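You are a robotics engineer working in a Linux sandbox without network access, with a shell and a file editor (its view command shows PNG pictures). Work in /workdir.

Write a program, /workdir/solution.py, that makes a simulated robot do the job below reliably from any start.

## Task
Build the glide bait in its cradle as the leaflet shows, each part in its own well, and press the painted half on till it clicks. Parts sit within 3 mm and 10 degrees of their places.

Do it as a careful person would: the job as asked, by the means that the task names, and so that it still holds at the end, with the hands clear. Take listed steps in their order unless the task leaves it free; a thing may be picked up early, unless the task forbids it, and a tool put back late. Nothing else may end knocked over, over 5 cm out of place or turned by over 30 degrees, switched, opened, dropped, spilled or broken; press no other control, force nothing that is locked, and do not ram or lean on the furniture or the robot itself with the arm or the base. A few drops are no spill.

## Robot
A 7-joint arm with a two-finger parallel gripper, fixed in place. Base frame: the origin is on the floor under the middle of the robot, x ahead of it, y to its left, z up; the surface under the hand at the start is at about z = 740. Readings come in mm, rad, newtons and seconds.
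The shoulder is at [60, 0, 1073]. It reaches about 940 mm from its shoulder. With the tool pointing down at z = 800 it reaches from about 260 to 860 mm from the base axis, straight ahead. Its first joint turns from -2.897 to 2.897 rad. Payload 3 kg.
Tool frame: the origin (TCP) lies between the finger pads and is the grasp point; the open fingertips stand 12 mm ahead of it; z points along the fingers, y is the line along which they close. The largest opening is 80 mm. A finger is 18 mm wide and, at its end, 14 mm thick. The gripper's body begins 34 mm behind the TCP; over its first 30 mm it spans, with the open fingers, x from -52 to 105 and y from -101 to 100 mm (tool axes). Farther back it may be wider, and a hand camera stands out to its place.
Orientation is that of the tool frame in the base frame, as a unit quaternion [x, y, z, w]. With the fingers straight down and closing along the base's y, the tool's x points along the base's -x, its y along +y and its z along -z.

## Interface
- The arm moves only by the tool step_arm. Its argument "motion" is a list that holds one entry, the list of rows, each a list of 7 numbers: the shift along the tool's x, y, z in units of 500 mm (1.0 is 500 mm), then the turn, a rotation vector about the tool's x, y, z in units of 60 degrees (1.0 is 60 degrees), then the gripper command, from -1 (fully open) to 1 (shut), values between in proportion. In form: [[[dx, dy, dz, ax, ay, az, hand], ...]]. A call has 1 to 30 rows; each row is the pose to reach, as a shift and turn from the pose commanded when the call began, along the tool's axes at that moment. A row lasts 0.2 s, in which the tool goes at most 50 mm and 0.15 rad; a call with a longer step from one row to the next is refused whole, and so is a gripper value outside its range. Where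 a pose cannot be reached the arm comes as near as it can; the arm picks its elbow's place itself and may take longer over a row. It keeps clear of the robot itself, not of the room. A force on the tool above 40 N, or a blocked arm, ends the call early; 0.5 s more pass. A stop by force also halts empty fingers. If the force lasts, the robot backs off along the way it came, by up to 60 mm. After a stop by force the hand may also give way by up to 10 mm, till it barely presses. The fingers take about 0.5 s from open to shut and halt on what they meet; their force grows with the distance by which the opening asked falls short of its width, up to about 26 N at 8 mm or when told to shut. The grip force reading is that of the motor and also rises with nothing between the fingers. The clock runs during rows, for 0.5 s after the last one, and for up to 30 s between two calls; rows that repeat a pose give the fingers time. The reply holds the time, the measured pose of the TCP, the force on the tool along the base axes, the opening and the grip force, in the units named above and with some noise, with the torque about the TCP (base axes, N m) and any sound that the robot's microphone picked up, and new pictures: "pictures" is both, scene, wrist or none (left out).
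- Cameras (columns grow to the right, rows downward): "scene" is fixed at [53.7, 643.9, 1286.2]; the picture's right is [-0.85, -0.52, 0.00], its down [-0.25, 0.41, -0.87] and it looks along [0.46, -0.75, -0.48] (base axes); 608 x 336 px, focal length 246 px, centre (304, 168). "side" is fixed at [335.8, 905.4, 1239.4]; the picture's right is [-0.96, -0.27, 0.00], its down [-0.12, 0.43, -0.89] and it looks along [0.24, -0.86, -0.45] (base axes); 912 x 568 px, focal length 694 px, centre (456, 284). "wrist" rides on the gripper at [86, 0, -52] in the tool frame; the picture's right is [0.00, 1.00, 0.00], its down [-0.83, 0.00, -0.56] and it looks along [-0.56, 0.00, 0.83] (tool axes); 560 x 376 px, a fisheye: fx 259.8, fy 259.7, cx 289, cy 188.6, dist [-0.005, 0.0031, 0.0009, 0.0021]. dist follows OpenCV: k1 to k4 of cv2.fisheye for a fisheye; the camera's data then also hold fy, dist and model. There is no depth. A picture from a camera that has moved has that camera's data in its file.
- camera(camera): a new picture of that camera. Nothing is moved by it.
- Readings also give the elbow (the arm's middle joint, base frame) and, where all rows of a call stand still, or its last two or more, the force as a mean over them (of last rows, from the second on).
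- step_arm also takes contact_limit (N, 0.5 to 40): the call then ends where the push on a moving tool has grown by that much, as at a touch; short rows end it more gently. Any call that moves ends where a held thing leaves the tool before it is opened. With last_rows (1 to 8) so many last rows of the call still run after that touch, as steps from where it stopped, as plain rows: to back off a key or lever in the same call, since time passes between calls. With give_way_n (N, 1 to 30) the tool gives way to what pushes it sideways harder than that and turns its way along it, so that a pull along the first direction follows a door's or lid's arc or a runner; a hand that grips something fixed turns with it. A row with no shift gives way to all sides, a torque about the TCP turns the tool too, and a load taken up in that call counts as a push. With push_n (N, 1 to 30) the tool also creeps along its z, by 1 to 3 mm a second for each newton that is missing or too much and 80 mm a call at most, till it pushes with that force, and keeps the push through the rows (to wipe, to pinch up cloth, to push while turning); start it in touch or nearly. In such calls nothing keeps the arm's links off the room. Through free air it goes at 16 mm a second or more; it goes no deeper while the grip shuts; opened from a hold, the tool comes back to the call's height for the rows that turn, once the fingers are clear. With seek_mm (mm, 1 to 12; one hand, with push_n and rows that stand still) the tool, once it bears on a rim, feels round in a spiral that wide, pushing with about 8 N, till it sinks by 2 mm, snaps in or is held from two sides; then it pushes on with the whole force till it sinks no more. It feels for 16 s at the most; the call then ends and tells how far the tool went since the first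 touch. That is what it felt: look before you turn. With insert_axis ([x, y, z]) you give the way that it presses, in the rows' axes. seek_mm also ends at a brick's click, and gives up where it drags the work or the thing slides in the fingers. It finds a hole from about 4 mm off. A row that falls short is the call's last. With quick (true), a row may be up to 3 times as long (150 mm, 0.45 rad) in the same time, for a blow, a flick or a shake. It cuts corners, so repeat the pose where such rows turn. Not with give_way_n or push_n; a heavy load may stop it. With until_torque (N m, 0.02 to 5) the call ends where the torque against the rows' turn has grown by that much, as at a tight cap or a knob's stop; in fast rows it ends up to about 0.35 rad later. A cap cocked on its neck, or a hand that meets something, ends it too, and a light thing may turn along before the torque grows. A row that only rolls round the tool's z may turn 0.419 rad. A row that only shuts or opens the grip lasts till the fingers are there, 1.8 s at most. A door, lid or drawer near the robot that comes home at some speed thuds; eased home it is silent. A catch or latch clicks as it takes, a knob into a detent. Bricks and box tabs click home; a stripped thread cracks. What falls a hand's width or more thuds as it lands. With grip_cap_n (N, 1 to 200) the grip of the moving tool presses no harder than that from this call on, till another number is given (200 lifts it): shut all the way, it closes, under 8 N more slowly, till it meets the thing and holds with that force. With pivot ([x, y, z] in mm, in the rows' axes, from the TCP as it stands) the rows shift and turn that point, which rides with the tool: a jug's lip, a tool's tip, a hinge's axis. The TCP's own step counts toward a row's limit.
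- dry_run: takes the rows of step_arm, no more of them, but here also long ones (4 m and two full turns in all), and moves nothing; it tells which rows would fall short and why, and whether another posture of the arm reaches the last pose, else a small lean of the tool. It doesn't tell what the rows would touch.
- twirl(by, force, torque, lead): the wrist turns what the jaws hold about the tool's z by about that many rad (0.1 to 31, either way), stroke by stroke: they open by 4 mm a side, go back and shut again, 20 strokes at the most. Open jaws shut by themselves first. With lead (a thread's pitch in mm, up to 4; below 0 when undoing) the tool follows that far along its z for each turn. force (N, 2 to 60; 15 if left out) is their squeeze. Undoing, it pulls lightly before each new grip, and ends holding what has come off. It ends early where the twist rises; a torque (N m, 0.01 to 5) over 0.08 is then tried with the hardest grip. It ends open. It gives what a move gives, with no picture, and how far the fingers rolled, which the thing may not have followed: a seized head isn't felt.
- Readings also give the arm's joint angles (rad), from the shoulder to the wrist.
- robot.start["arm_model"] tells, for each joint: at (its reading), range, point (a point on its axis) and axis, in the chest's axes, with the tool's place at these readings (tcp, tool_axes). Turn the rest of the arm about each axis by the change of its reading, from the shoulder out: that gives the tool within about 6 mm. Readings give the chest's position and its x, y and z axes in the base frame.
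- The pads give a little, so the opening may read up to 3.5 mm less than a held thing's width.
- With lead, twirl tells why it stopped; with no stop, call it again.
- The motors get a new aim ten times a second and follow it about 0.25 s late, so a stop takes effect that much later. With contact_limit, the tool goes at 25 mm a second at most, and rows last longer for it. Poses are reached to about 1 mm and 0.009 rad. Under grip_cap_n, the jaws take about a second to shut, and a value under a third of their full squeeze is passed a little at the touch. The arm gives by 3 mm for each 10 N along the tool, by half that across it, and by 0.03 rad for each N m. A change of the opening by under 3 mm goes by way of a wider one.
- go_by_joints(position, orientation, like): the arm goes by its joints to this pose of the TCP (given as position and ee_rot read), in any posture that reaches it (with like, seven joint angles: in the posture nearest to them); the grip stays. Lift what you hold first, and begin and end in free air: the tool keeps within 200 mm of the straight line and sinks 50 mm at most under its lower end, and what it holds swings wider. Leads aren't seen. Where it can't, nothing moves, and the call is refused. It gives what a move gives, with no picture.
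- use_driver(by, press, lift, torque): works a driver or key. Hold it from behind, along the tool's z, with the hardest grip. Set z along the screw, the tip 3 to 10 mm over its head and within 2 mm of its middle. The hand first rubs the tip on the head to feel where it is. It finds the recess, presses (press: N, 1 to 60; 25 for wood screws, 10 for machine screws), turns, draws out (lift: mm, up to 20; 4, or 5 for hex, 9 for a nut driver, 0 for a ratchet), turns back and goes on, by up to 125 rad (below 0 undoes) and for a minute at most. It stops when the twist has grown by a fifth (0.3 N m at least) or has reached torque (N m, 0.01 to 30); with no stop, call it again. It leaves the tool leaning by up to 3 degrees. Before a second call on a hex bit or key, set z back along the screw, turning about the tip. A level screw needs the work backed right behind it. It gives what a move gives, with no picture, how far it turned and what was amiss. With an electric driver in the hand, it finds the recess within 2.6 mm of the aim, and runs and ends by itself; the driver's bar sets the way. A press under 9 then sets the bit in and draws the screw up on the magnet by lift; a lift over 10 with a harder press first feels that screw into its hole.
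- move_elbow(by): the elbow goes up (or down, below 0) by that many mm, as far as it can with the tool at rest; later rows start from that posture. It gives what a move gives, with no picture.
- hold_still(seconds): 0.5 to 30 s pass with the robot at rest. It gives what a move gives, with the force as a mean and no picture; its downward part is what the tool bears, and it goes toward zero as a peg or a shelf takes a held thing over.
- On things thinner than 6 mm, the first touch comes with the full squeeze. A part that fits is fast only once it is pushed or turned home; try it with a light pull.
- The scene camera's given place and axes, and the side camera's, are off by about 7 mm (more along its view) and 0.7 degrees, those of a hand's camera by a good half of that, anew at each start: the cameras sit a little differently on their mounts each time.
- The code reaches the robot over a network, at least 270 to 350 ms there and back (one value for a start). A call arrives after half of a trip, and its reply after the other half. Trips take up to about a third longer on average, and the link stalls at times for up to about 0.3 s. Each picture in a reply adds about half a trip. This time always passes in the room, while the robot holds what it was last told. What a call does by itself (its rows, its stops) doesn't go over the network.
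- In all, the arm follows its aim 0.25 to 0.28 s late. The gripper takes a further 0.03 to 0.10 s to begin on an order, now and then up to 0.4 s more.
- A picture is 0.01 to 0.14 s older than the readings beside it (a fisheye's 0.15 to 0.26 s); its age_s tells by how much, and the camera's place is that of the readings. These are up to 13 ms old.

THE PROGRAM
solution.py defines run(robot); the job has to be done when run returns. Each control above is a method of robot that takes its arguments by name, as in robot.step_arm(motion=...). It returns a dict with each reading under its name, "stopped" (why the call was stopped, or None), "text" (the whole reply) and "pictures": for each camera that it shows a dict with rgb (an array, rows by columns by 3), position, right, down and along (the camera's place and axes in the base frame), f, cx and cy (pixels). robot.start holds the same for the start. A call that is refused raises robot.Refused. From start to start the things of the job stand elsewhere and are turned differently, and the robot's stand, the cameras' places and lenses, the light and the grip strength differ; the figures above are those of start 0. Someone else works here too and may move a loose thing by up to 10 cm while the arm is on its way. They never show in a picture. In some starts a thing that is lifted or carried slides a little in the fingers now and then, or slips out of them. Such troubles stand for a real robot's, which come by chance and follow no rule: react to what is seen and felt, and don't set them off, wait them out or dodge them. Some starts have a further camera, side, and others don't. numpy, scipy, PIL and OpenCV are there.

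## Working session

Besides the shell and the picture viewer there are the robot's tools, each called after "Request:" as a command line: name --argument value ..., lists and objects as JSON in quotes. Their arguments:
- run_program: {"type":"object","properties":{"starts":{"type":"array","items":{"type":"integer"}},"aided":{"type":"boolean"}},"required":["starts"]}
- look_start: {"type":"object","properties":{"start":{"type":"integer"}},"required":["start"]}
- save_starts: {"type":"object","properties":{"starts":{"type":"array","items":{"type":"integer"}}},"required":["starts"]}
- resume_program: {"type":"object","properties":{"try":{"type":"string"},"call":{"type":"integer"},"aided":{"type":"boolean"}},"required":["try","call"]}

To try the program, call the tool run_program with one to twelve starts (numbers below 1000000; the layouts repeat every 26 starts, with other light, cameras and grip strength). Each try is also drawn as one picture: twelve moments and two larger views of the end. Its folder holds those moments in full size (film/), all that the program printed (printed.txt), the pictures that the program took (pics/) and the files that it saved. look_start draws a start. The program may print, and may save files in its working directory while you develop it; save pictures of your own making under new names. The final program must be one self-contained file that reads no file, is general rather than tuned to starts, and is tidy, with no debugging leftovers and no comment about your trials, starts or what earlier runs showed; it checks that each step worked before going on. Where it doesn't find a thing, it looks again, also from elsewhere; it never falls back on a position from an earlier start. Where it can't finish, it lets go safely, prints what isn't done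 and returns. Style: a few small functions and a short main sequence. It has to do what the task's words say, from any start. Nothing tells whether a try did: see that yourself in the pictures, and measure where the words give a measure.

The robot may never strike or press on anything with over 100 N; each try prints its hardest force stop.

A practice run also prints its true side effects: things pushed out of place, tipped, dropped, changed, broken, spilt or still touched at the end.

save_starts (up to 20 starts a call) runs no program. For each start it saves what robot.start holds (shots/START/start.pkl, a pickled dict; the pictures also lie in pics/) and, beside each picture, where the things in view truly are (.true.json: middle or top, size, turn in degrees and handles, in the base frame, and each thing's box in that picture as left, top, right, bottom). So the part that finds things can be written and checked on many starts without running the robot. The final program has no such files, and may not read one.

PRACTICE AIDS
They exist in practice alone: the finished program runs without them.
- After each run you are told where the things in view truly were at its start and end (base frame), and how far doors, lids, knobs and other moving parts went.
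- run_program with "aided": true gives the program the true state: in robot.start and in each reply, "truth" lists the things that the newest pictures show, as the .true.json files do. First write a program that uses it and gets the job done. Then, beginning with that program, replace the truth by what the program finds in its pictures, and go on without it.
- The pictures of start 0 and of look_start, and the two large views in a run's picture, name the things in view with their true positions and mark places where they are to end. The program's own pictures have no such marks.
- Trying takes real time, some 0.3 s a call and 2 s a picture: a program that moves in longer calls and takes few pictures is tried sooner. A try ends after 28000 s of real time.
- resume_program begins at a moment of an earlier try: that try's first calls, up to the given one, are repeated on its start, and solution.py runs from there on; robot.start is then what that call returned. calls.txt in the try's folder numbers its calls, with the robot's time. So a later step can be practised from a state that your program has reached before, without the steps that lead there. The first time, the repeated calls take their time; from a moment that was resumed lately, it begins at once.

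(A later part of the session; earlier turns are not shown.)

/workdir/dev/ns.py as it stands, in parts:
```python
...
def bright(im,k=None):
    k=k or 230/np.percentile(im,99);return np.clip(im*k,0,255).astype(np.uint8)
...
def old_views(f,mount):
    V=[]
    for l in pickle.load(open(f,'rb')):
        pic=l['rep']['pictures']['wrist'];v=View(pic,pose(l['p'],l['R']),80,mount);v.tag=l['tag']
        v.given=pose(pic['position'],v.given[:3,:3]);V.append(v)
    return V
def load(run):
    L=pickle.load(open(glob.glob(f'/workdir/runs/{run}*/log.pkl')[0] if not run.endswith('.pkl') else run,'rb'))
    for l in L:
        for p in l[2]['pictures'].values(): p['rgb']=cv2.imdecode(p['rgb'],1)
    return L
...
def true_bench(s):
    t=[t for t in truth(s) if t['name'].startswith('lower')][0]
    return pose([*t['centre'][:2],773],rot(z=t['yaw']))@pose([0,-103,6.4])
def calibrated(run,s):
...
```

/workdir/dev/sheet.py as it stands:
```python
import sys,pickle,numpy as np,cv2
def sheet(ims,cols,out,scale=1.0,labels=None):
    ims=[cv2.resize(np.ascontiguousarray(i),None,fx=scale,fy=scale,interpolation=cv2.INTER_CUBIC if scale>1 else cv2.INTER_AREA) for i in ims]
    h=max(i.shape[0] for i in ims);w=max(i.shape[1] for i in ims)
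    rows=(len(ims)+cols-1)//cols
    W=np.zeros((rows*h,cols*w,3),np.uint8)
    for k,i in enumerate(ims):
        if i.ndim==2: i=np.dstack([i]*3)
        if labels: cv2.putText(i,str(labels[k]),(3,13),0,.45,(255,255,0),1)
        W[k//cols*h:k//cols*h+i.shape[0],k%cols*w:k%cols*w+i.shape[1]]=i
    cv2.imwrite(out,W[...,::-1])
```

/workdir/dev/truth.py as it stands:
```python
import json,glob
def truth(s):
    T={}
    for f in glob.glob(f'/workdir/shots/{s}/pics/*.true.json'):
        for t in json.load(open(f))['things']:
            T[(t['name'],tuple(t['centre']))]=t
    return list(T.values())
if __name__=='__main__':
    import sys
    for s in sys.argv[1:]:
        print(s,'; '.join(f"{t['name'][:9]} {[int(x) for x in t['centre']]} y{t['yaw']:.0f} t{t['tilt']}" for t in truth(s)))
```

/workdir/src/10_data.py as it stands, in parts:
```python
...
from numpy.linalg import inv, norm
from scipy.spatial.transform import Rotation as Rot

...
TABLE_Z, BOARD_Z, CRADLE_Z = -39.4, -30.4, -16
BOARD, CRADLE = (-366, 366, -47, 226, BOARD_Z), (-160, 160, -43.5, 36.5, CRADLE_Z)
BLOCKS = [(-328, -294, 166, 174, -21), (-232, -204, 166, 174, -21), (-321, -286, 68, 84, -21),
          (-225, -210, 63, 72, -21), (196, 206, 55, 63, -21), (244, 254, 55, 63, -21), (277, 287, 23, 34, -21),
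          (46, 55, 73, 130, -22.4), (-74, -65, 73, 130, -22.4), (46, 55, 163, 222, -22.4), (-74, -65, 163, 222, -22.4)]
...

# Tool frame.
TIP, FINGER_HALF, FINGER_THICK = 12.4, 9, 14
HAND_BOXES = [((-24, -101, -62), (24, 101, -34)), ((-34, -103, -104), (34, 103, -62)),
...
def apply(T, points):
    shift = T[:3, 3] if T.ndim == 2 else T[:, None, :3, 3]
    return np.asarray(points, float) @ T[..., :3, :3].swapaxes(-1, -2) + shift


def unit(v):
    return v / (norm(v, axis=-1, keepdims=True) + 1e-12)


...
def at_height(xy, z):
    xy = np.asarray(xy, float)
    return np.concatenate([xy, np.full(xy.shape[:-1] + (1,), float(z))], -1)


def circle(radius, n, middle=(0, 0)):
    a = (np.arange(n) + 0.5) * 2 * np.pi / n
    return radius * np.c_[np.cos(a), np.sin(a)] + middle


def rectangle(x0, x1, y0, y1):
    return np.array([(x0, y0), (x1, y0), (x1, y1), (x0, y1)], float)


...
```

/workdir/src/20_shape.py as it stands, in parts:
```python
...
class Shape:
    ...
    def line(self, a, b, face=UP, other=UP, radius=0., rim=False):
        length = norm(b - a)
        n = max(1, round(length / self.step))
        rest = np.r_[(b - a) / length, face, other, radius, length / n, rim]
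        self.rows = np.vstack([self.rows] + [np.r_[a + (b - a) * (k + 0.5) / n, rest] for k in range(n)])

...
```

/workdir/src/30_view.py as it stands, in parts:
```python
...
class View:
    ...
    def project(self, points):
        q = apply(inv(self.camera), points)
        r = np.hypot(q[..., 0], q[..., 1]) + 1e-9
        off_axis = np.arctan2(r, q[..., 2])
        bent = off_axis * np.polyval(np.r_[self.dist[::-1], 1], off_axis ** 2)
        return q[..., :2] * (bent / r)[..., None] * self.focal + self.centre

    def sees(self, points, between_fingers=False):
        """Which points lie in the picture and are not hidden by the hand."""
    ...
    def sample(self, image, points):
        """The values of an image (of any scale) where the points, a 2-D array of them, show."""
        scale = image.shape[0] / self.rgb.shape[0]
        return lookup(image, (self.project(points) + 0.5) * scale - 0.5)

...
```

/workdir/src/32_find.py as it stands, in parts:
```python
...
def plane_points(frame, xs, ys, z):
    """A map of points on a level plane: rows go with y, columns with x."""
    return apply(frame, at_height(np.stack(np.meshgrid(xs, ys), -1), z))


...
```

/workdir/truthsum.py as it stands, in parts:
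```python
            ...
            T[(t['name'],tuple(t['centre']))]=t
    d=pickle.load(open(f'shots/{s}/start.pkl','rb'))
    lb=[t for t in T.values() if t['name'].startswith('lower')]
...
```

View /tmp/a.png

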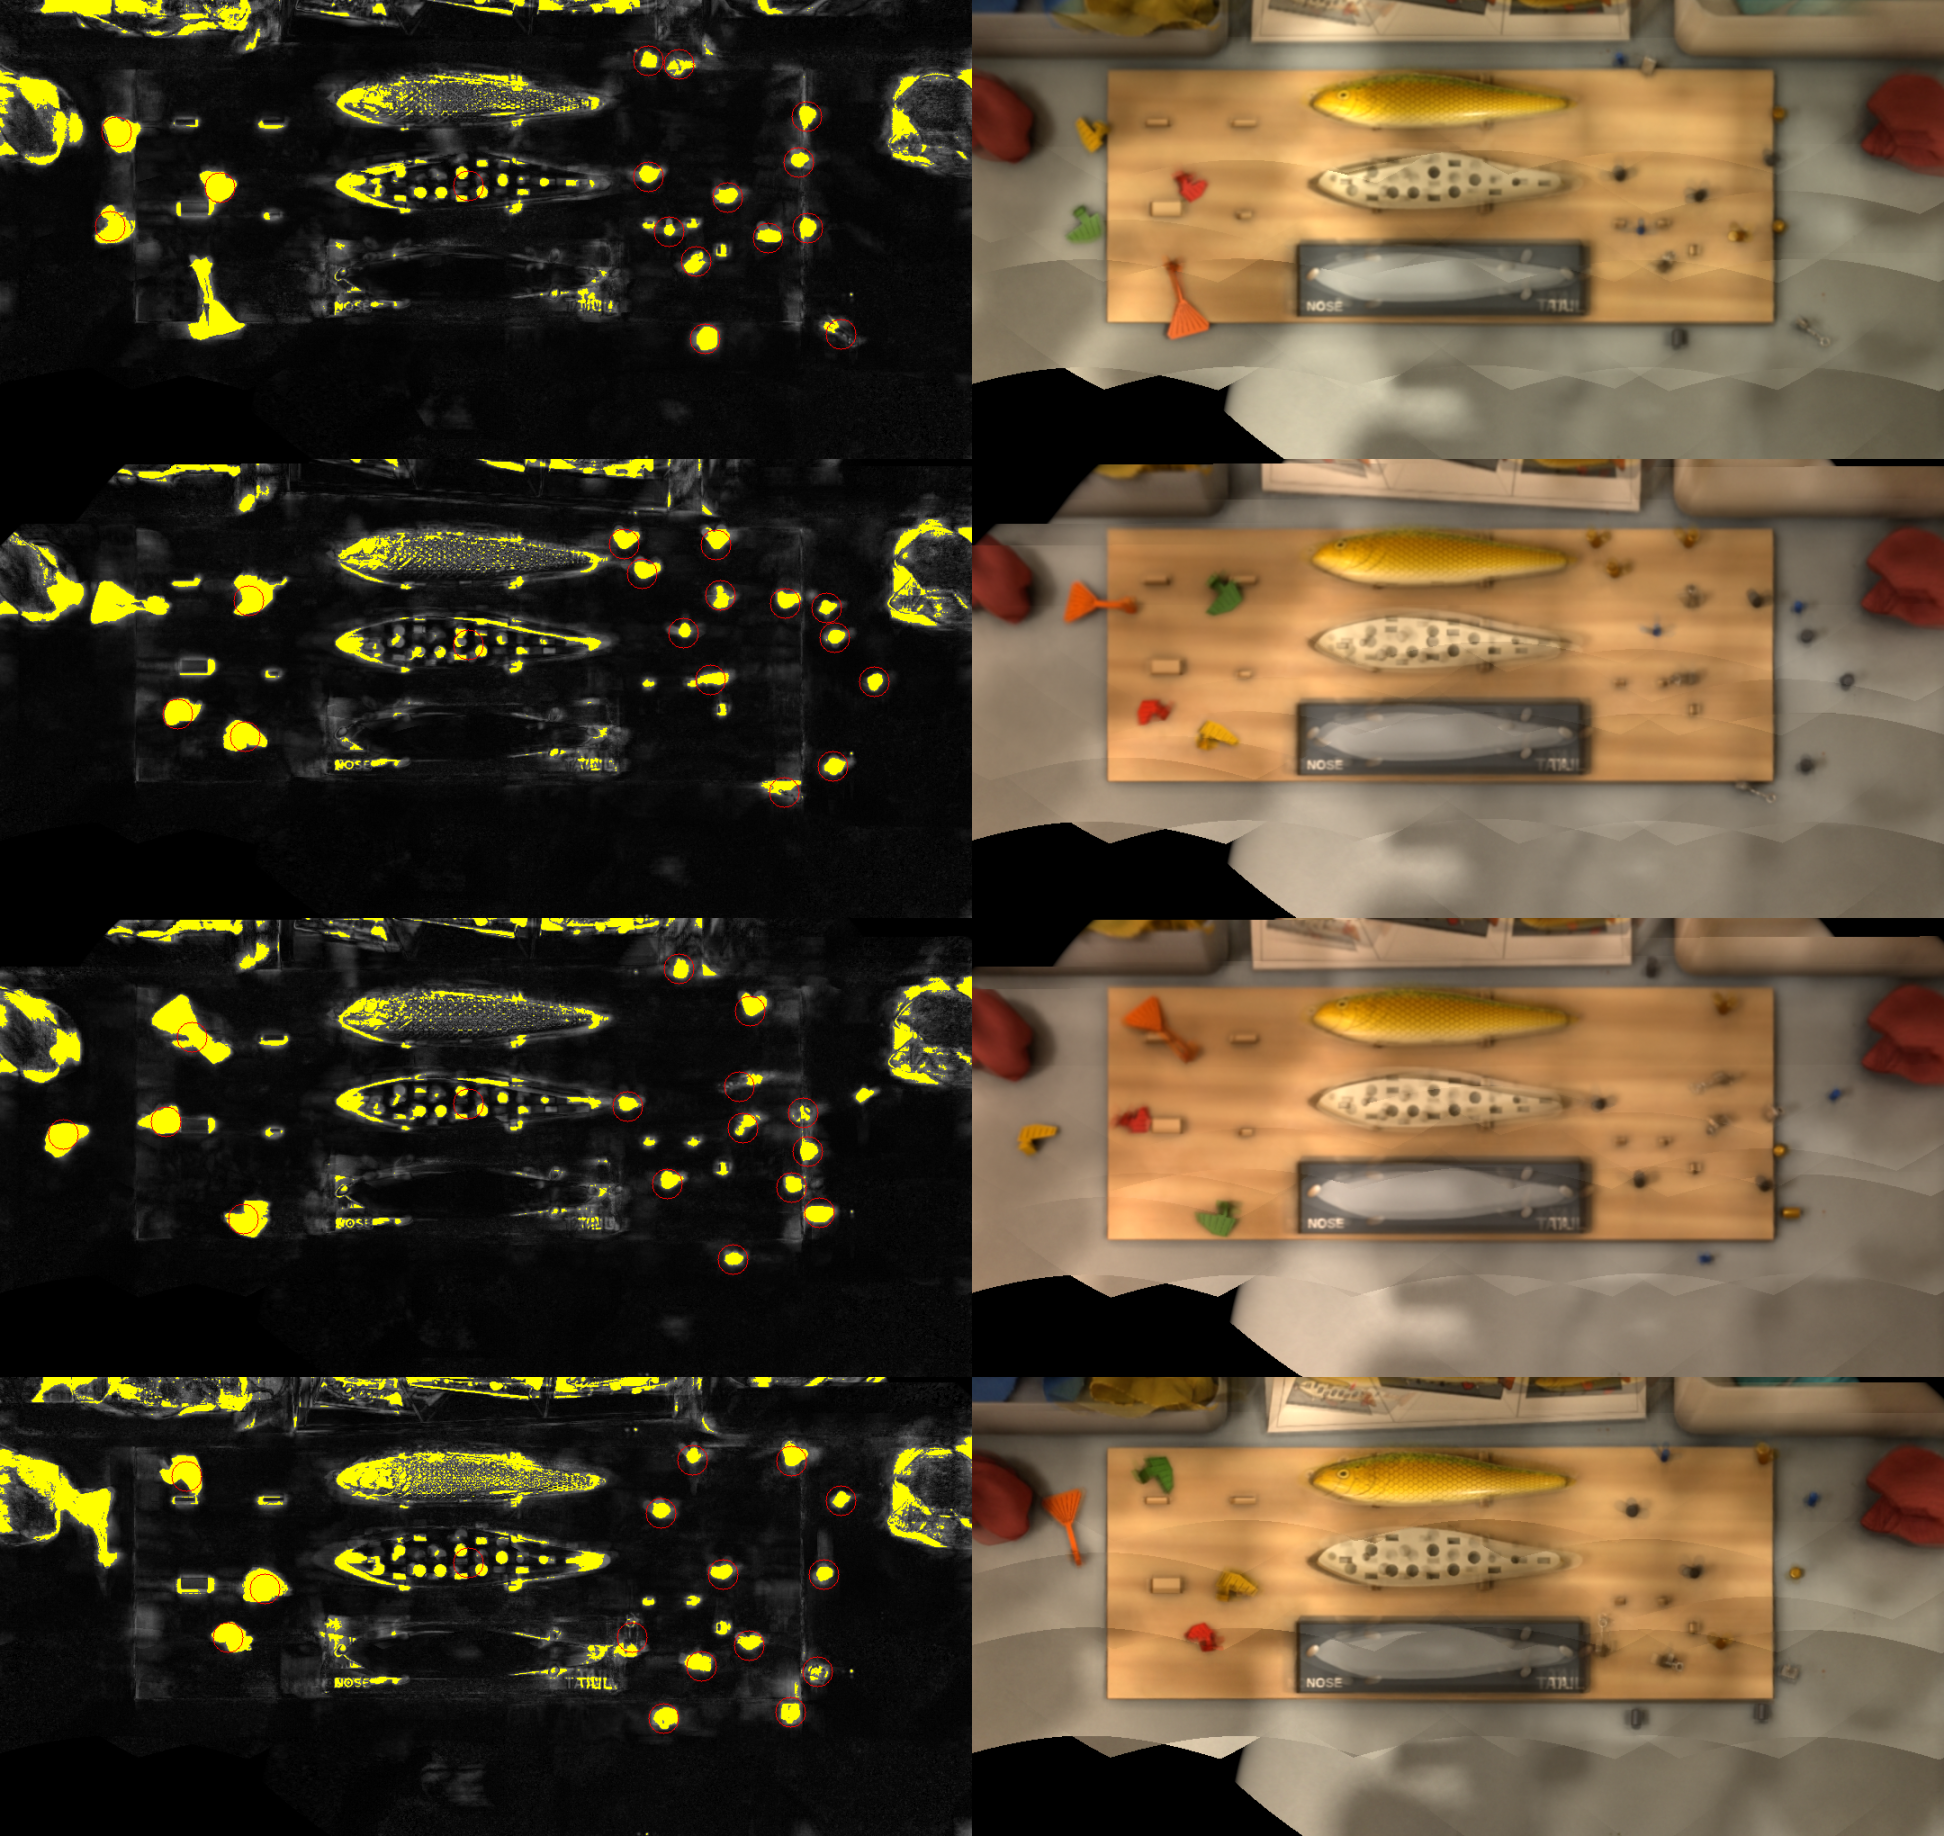

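```bash
cd /workdir && cat >> src/32_find.py <<'E'
def oddness(top):
    """How much each point of a top view stands out from the straight bands that run through it."""
    odd = []
    for axis in (0, 1):
        coarse = cv2.resize(top, None, fx=1 / (1 + 3 * axis), fy=1 / (4 - 3 * axis), interpolation=cv2.INTER_AREA)
        band = median_filter(coarse, size=(1, 23, 1) if axis else (23, 1, 1))
        difference = top - cv2.resize(band, top.shape[1::-1])
        grey = difference.mean(2, keepdims=True)
        odd.append(np.sqrt(grey[..., 0] ** 2 + 4 * np.square(difference - grey).sum(2)))
    return np.minimum(np.minimum(*odd), 0.8)


def mosaic(views, frame):
    """The bench from above: its oddness, its logarithmic colour with the table as grey, and where it was seen."""
    points = plane_points(frame, MAP_X, MAP_Y, BOARD_Z)
    total = np.zeros(points.shape[:2] + (5,), np.float32)
    for view in views:
        rays = view.eye - points
        weight = np.clip((unit(rays)[..., 2] - 0.55) / 0.3, 0, 1) * (200 / norm(rays, axis=2)) ** 2
        x, y, w, h = cv2.boundingRect((weight > 0).astype(np.uint8))
        box = np.s_[y:y + h, x:x + w]
        top = np.log(view.sample(cv2.GaussianBlur(view.rgb, (0, 0), 0.6), points[box]).astype(np.float32) + 8)
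        total[box] += np.dstack([oddness(top), top, np.ones((h, w))]) * (weight[box] * view.sees(points[box]))[..., None]
    seen, mean = total[..., 4] > 0.1, total / (total[..., 4:] + 1e-6)
    table = np.median(mean[seen & (MAP_Y < BOARD[2] - 10)[:, None]], 0)
    return mean[..., 0] * seen, mean[..., 1:4] - table[1:4], seen


E
python3 - <<'E'
s=open('/workdir/src/10_data.py').read()
s=s.replace('''
# Tool frame.''','''MAP_X, MAP_Y = np.arange(-600., 620), np.arange(-300., 460)

# Tool frame.''').replace("from scipy.spatial","from scipy.ndimage import median_filter\nfrom scipy.spatial")
open('/workdir/src/10_data.py','w').write(s)
E
cat > /tmp/t.py <<'E'
exec(open('/workdir/dev/ns.py').read())
import time
np.set_printoptions(precision=2)
rows=[]
for s in (0,9,12,19):
    V,T=calibrated(f'008_start{s}',s);B=true_bench(s);t=time.time()
    O,C,seen=mosaic([v for v in V if v.tag=='survey'],B);pickle.dump((O,C,seen),open(f'dev/cache/mos{s}.pkl','wb'));print(time.time()-t)
    G=cv2.GaussianBlur(O,(0,0),4)
    tr=[(t['name'],apply(inv(B),t['centre'])[:2]) for t in truth(s) if 'half' not in t['name']]
    tr+=[('block',np.array([(b[0]+b[1])/2,(b[2]+b[3])/2])) for b in BLOCKS[:7]]+[('zcloth',np.array([-490,190])),('zcloth',np.array([510,170])),('zwood',np.array([-200,20]))]
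    for n,p in tr:
        j,i=int(p[1]-MAP_Y[0]),int(p[0]-MAP_X[0]);w=G[j-12:j+13,i-12:i+13];a,b=np.unravel_index(w.argmax(),w.shape);j+=a-12;i+=b-12
        c=C[j-4:j+5,i-4:i+5].reshape(-1,3).mean(0)
        rows.append((n,G[j,i],c.mean(),c[0]-c[1],c[2]-c[1],np.hypot(a-12,b-12)))
for n in sorted({r[0] for r in rows}):
    a=np.array([r[1:] for r in rows if r[0]==n]);print('%-20s'%n,len(a),'min',a.min(0),'max',a.max(0))
E
python3 /tmp/t.py
```

```text
8.71837329864502
7.372276067733765
6.76366662979126
6.749752998352051
block                28 min [ 0.17 -0.77 -0.33 -1.41  0.  ] max [ 0.74  0.06  0.57 -0.22 16.97]
blue dowel           7 min [ 0.44 -0.77 -0.27  0.1   1.  ] max [ 0.59 -0.4   0.04  0.46  5.1 ]
brass rattle         12 min [ 0.62 -1.08  0.25 -1.11  1.  ] max [ 0.7  -0.36  0.45 -0.95  5.39]
green back fin       4 min [ 0.52 -0.82 -0.36 -0.92 11.7 ] max [ 0.78 -0.25 -0.1  -0.57 16.97]
grey lead weight     16 min [ 0.4  -1.11 -0.03 -0.29  0.  ] max [ 0.67 -0.52  0.18  0.05  5.39]
long line tie        4 min [ 0.26 -0.85  0.02 -0.36  8.06] max [ 0.4  -0.35  0.22 -0.05 14.42]
orange tail fin      1 min [ 0.72 -0.82  0.75 -1.05 13.  ] max [ 0.72 -0.82  0.75 -1.05 13.  ]
red belly fin        4 min [ 0.7  -0.66  1.04 -0.48  2.  ] max [ 0.79 -0.33  1.25 -0.15  7.21]
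short hook hanger    8 min [ 0.24 -0.59  0.04 -0.33  2.24] max [ 0.55 -0.17  0.2  -0.04 10.63]
yellow back fin      4 min [ 0.77 -0.81  0.24 -1.75  4.12] max [ 0.8  -0.3   0.32 -1.54 11.18]
zcloth               8 min [ 0.2  -1.25  0.79 -0.16  7.28] max [ 0.46 -1.07  0.88 -0.03 16.97]
zwood                4 min [ 0.03 -0.15  0.2  -0.37 13.  ] max [ 0.05  0.19  0.25 -0.29 16.97]
```

```bash
cd /workdir && cat > /tmp/t.py <<'E'
exec(open('/workdir/dev/ns.py').read())
s=0;V,T=calibrated(f'008_start{s}',s);B=true_bench(s)
S=pickle.load(open(f'shots/{s}/start.pkl','rb'))['pictures']
ims=[]
for x0 in (-620,200):
  for z in (-10,10,30,50):
    P=plane_points(B,np.arange(x0,x0+420.),np.arange(420,100,-1.),z);acc=0;W=1e-6
    for v in V[1:]:
        w=v.sees(P)*(norm(v.eye-P,axis=2)<520)*(unit(v.eye-P)[...,2]>.35)*1.;im=v.sample(v.rgb,P).astype(np.float32);g=cv2.GaussianBlur(np.log(im+8),(0,0),1)
        e=np.hypot(cv2.Sobel(g,-1,1,0),cv2.Sobel(g,-1,0,1)).mean(2)
        acc=acc+w*np.minimum(e,.5);W=W+w
    im=np.dstack([np.clip(acc/W*800,0,255).astype(np.uint8)]*3)
    for y in range(150,420,50): cv2.line(im,(0,420-y),(8,420-y),(0,255,0),1);cv2.putText(im,str(y),(10,424-y),0,.35,(0,255,0))
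    for x in range(x0+50,x0+420,50): cv2.putText(im,str(x),(x-x0-12,315),0,.35,(0,255,0))
    ims.append(im)
sheet(ims,4,'/tmp/a.png',1,labels=[-10,10,30,50]*2)
E
python3 /tmp/t.py
```

```text
(no output)
```

View /tmp/a.png

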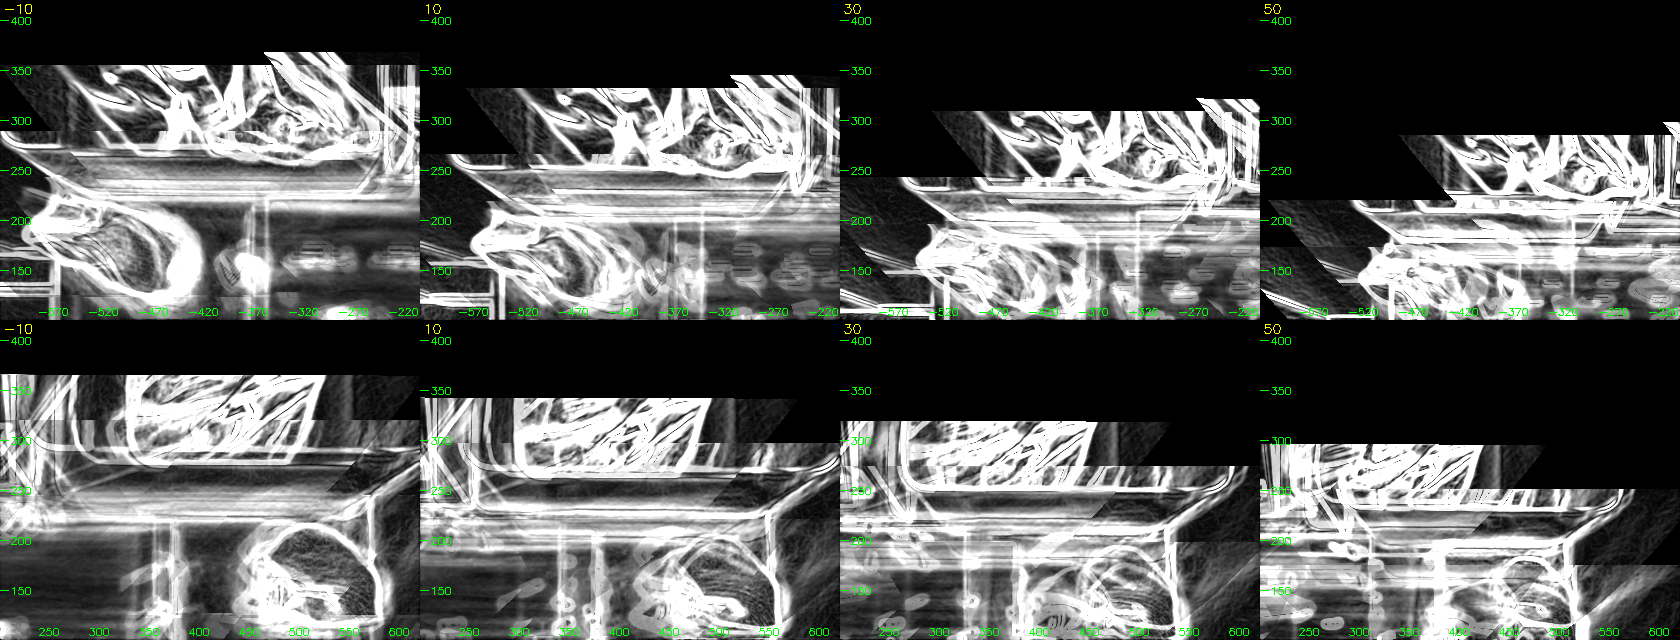

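```bash
cd /workdir && cat > /tmp/t.py <<'E'
exec(open('/workdir/dev/ns.py').read())
ims=[]
def lines():
    L=[]
    def box(x0,x1,y0,y1,z):
        r=at_height(rectangle(x0,x1,y0,y1),z)
        for a,b in zip(r,np.roll(r,-1,0)): L.append(np.linspace(a,b,60))
    box(252,585,247,440,30);box(-600,-235,247,440,10);box(-700,590,-330,500,TABLE_Z)
    r=np.array([(-210,262,TABLE_Z),(210,262,TABLE_Z),(210,398,TABLE_Z+272),(-210,398,TABLE_Z+272)])
    for a,b in zip(r,np.roll(r,-1,0)): L.append(np.linspace(a,b,60))
    return np.vstack(L)
for s in (0,9):
    V,T=calibrated(f'008_start{s}',s);B=true_bench(s);P=apply(B,lines())
    S=pickle.load(open(f'shots/{s}/start.pkl','rb'))['pictures']
    for c in ('side','scene'):
        if c not in S: continue
        p=S[c];A=np.array([p['right'],p['down'],p['along']]);q=(P-p['position'])@A.T;q=q[q[:,2]>50];uv=q[:,:2]/q[:,2:]*p['f']+(p['cx'],p['cy'])
        k=900/p['rgb'].shape[1];im=bright(cv2.resize(p['rgb'],None,fx=k,fy=k))
        for u in uv*k: cv2.circle(im,(int(u[0]),int(u[1])),1,(0,255,255),-1)
        ims.append(im)
    for v in (V[1] if s else V[-2],):
        im=bright(cv2.resize(v.rgb,None,fx=1.5,fy=1.5))
        for u in v.project(P)*1.5: cv2.circle(im,(int(u[0]),int(u[1])),1,(0,255,255),-1)
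        ims.append(im)
sheet(ims,2,'/tmp/a.png',1)
E
python3 /tmp/t.py
```

```text
(no output)
```

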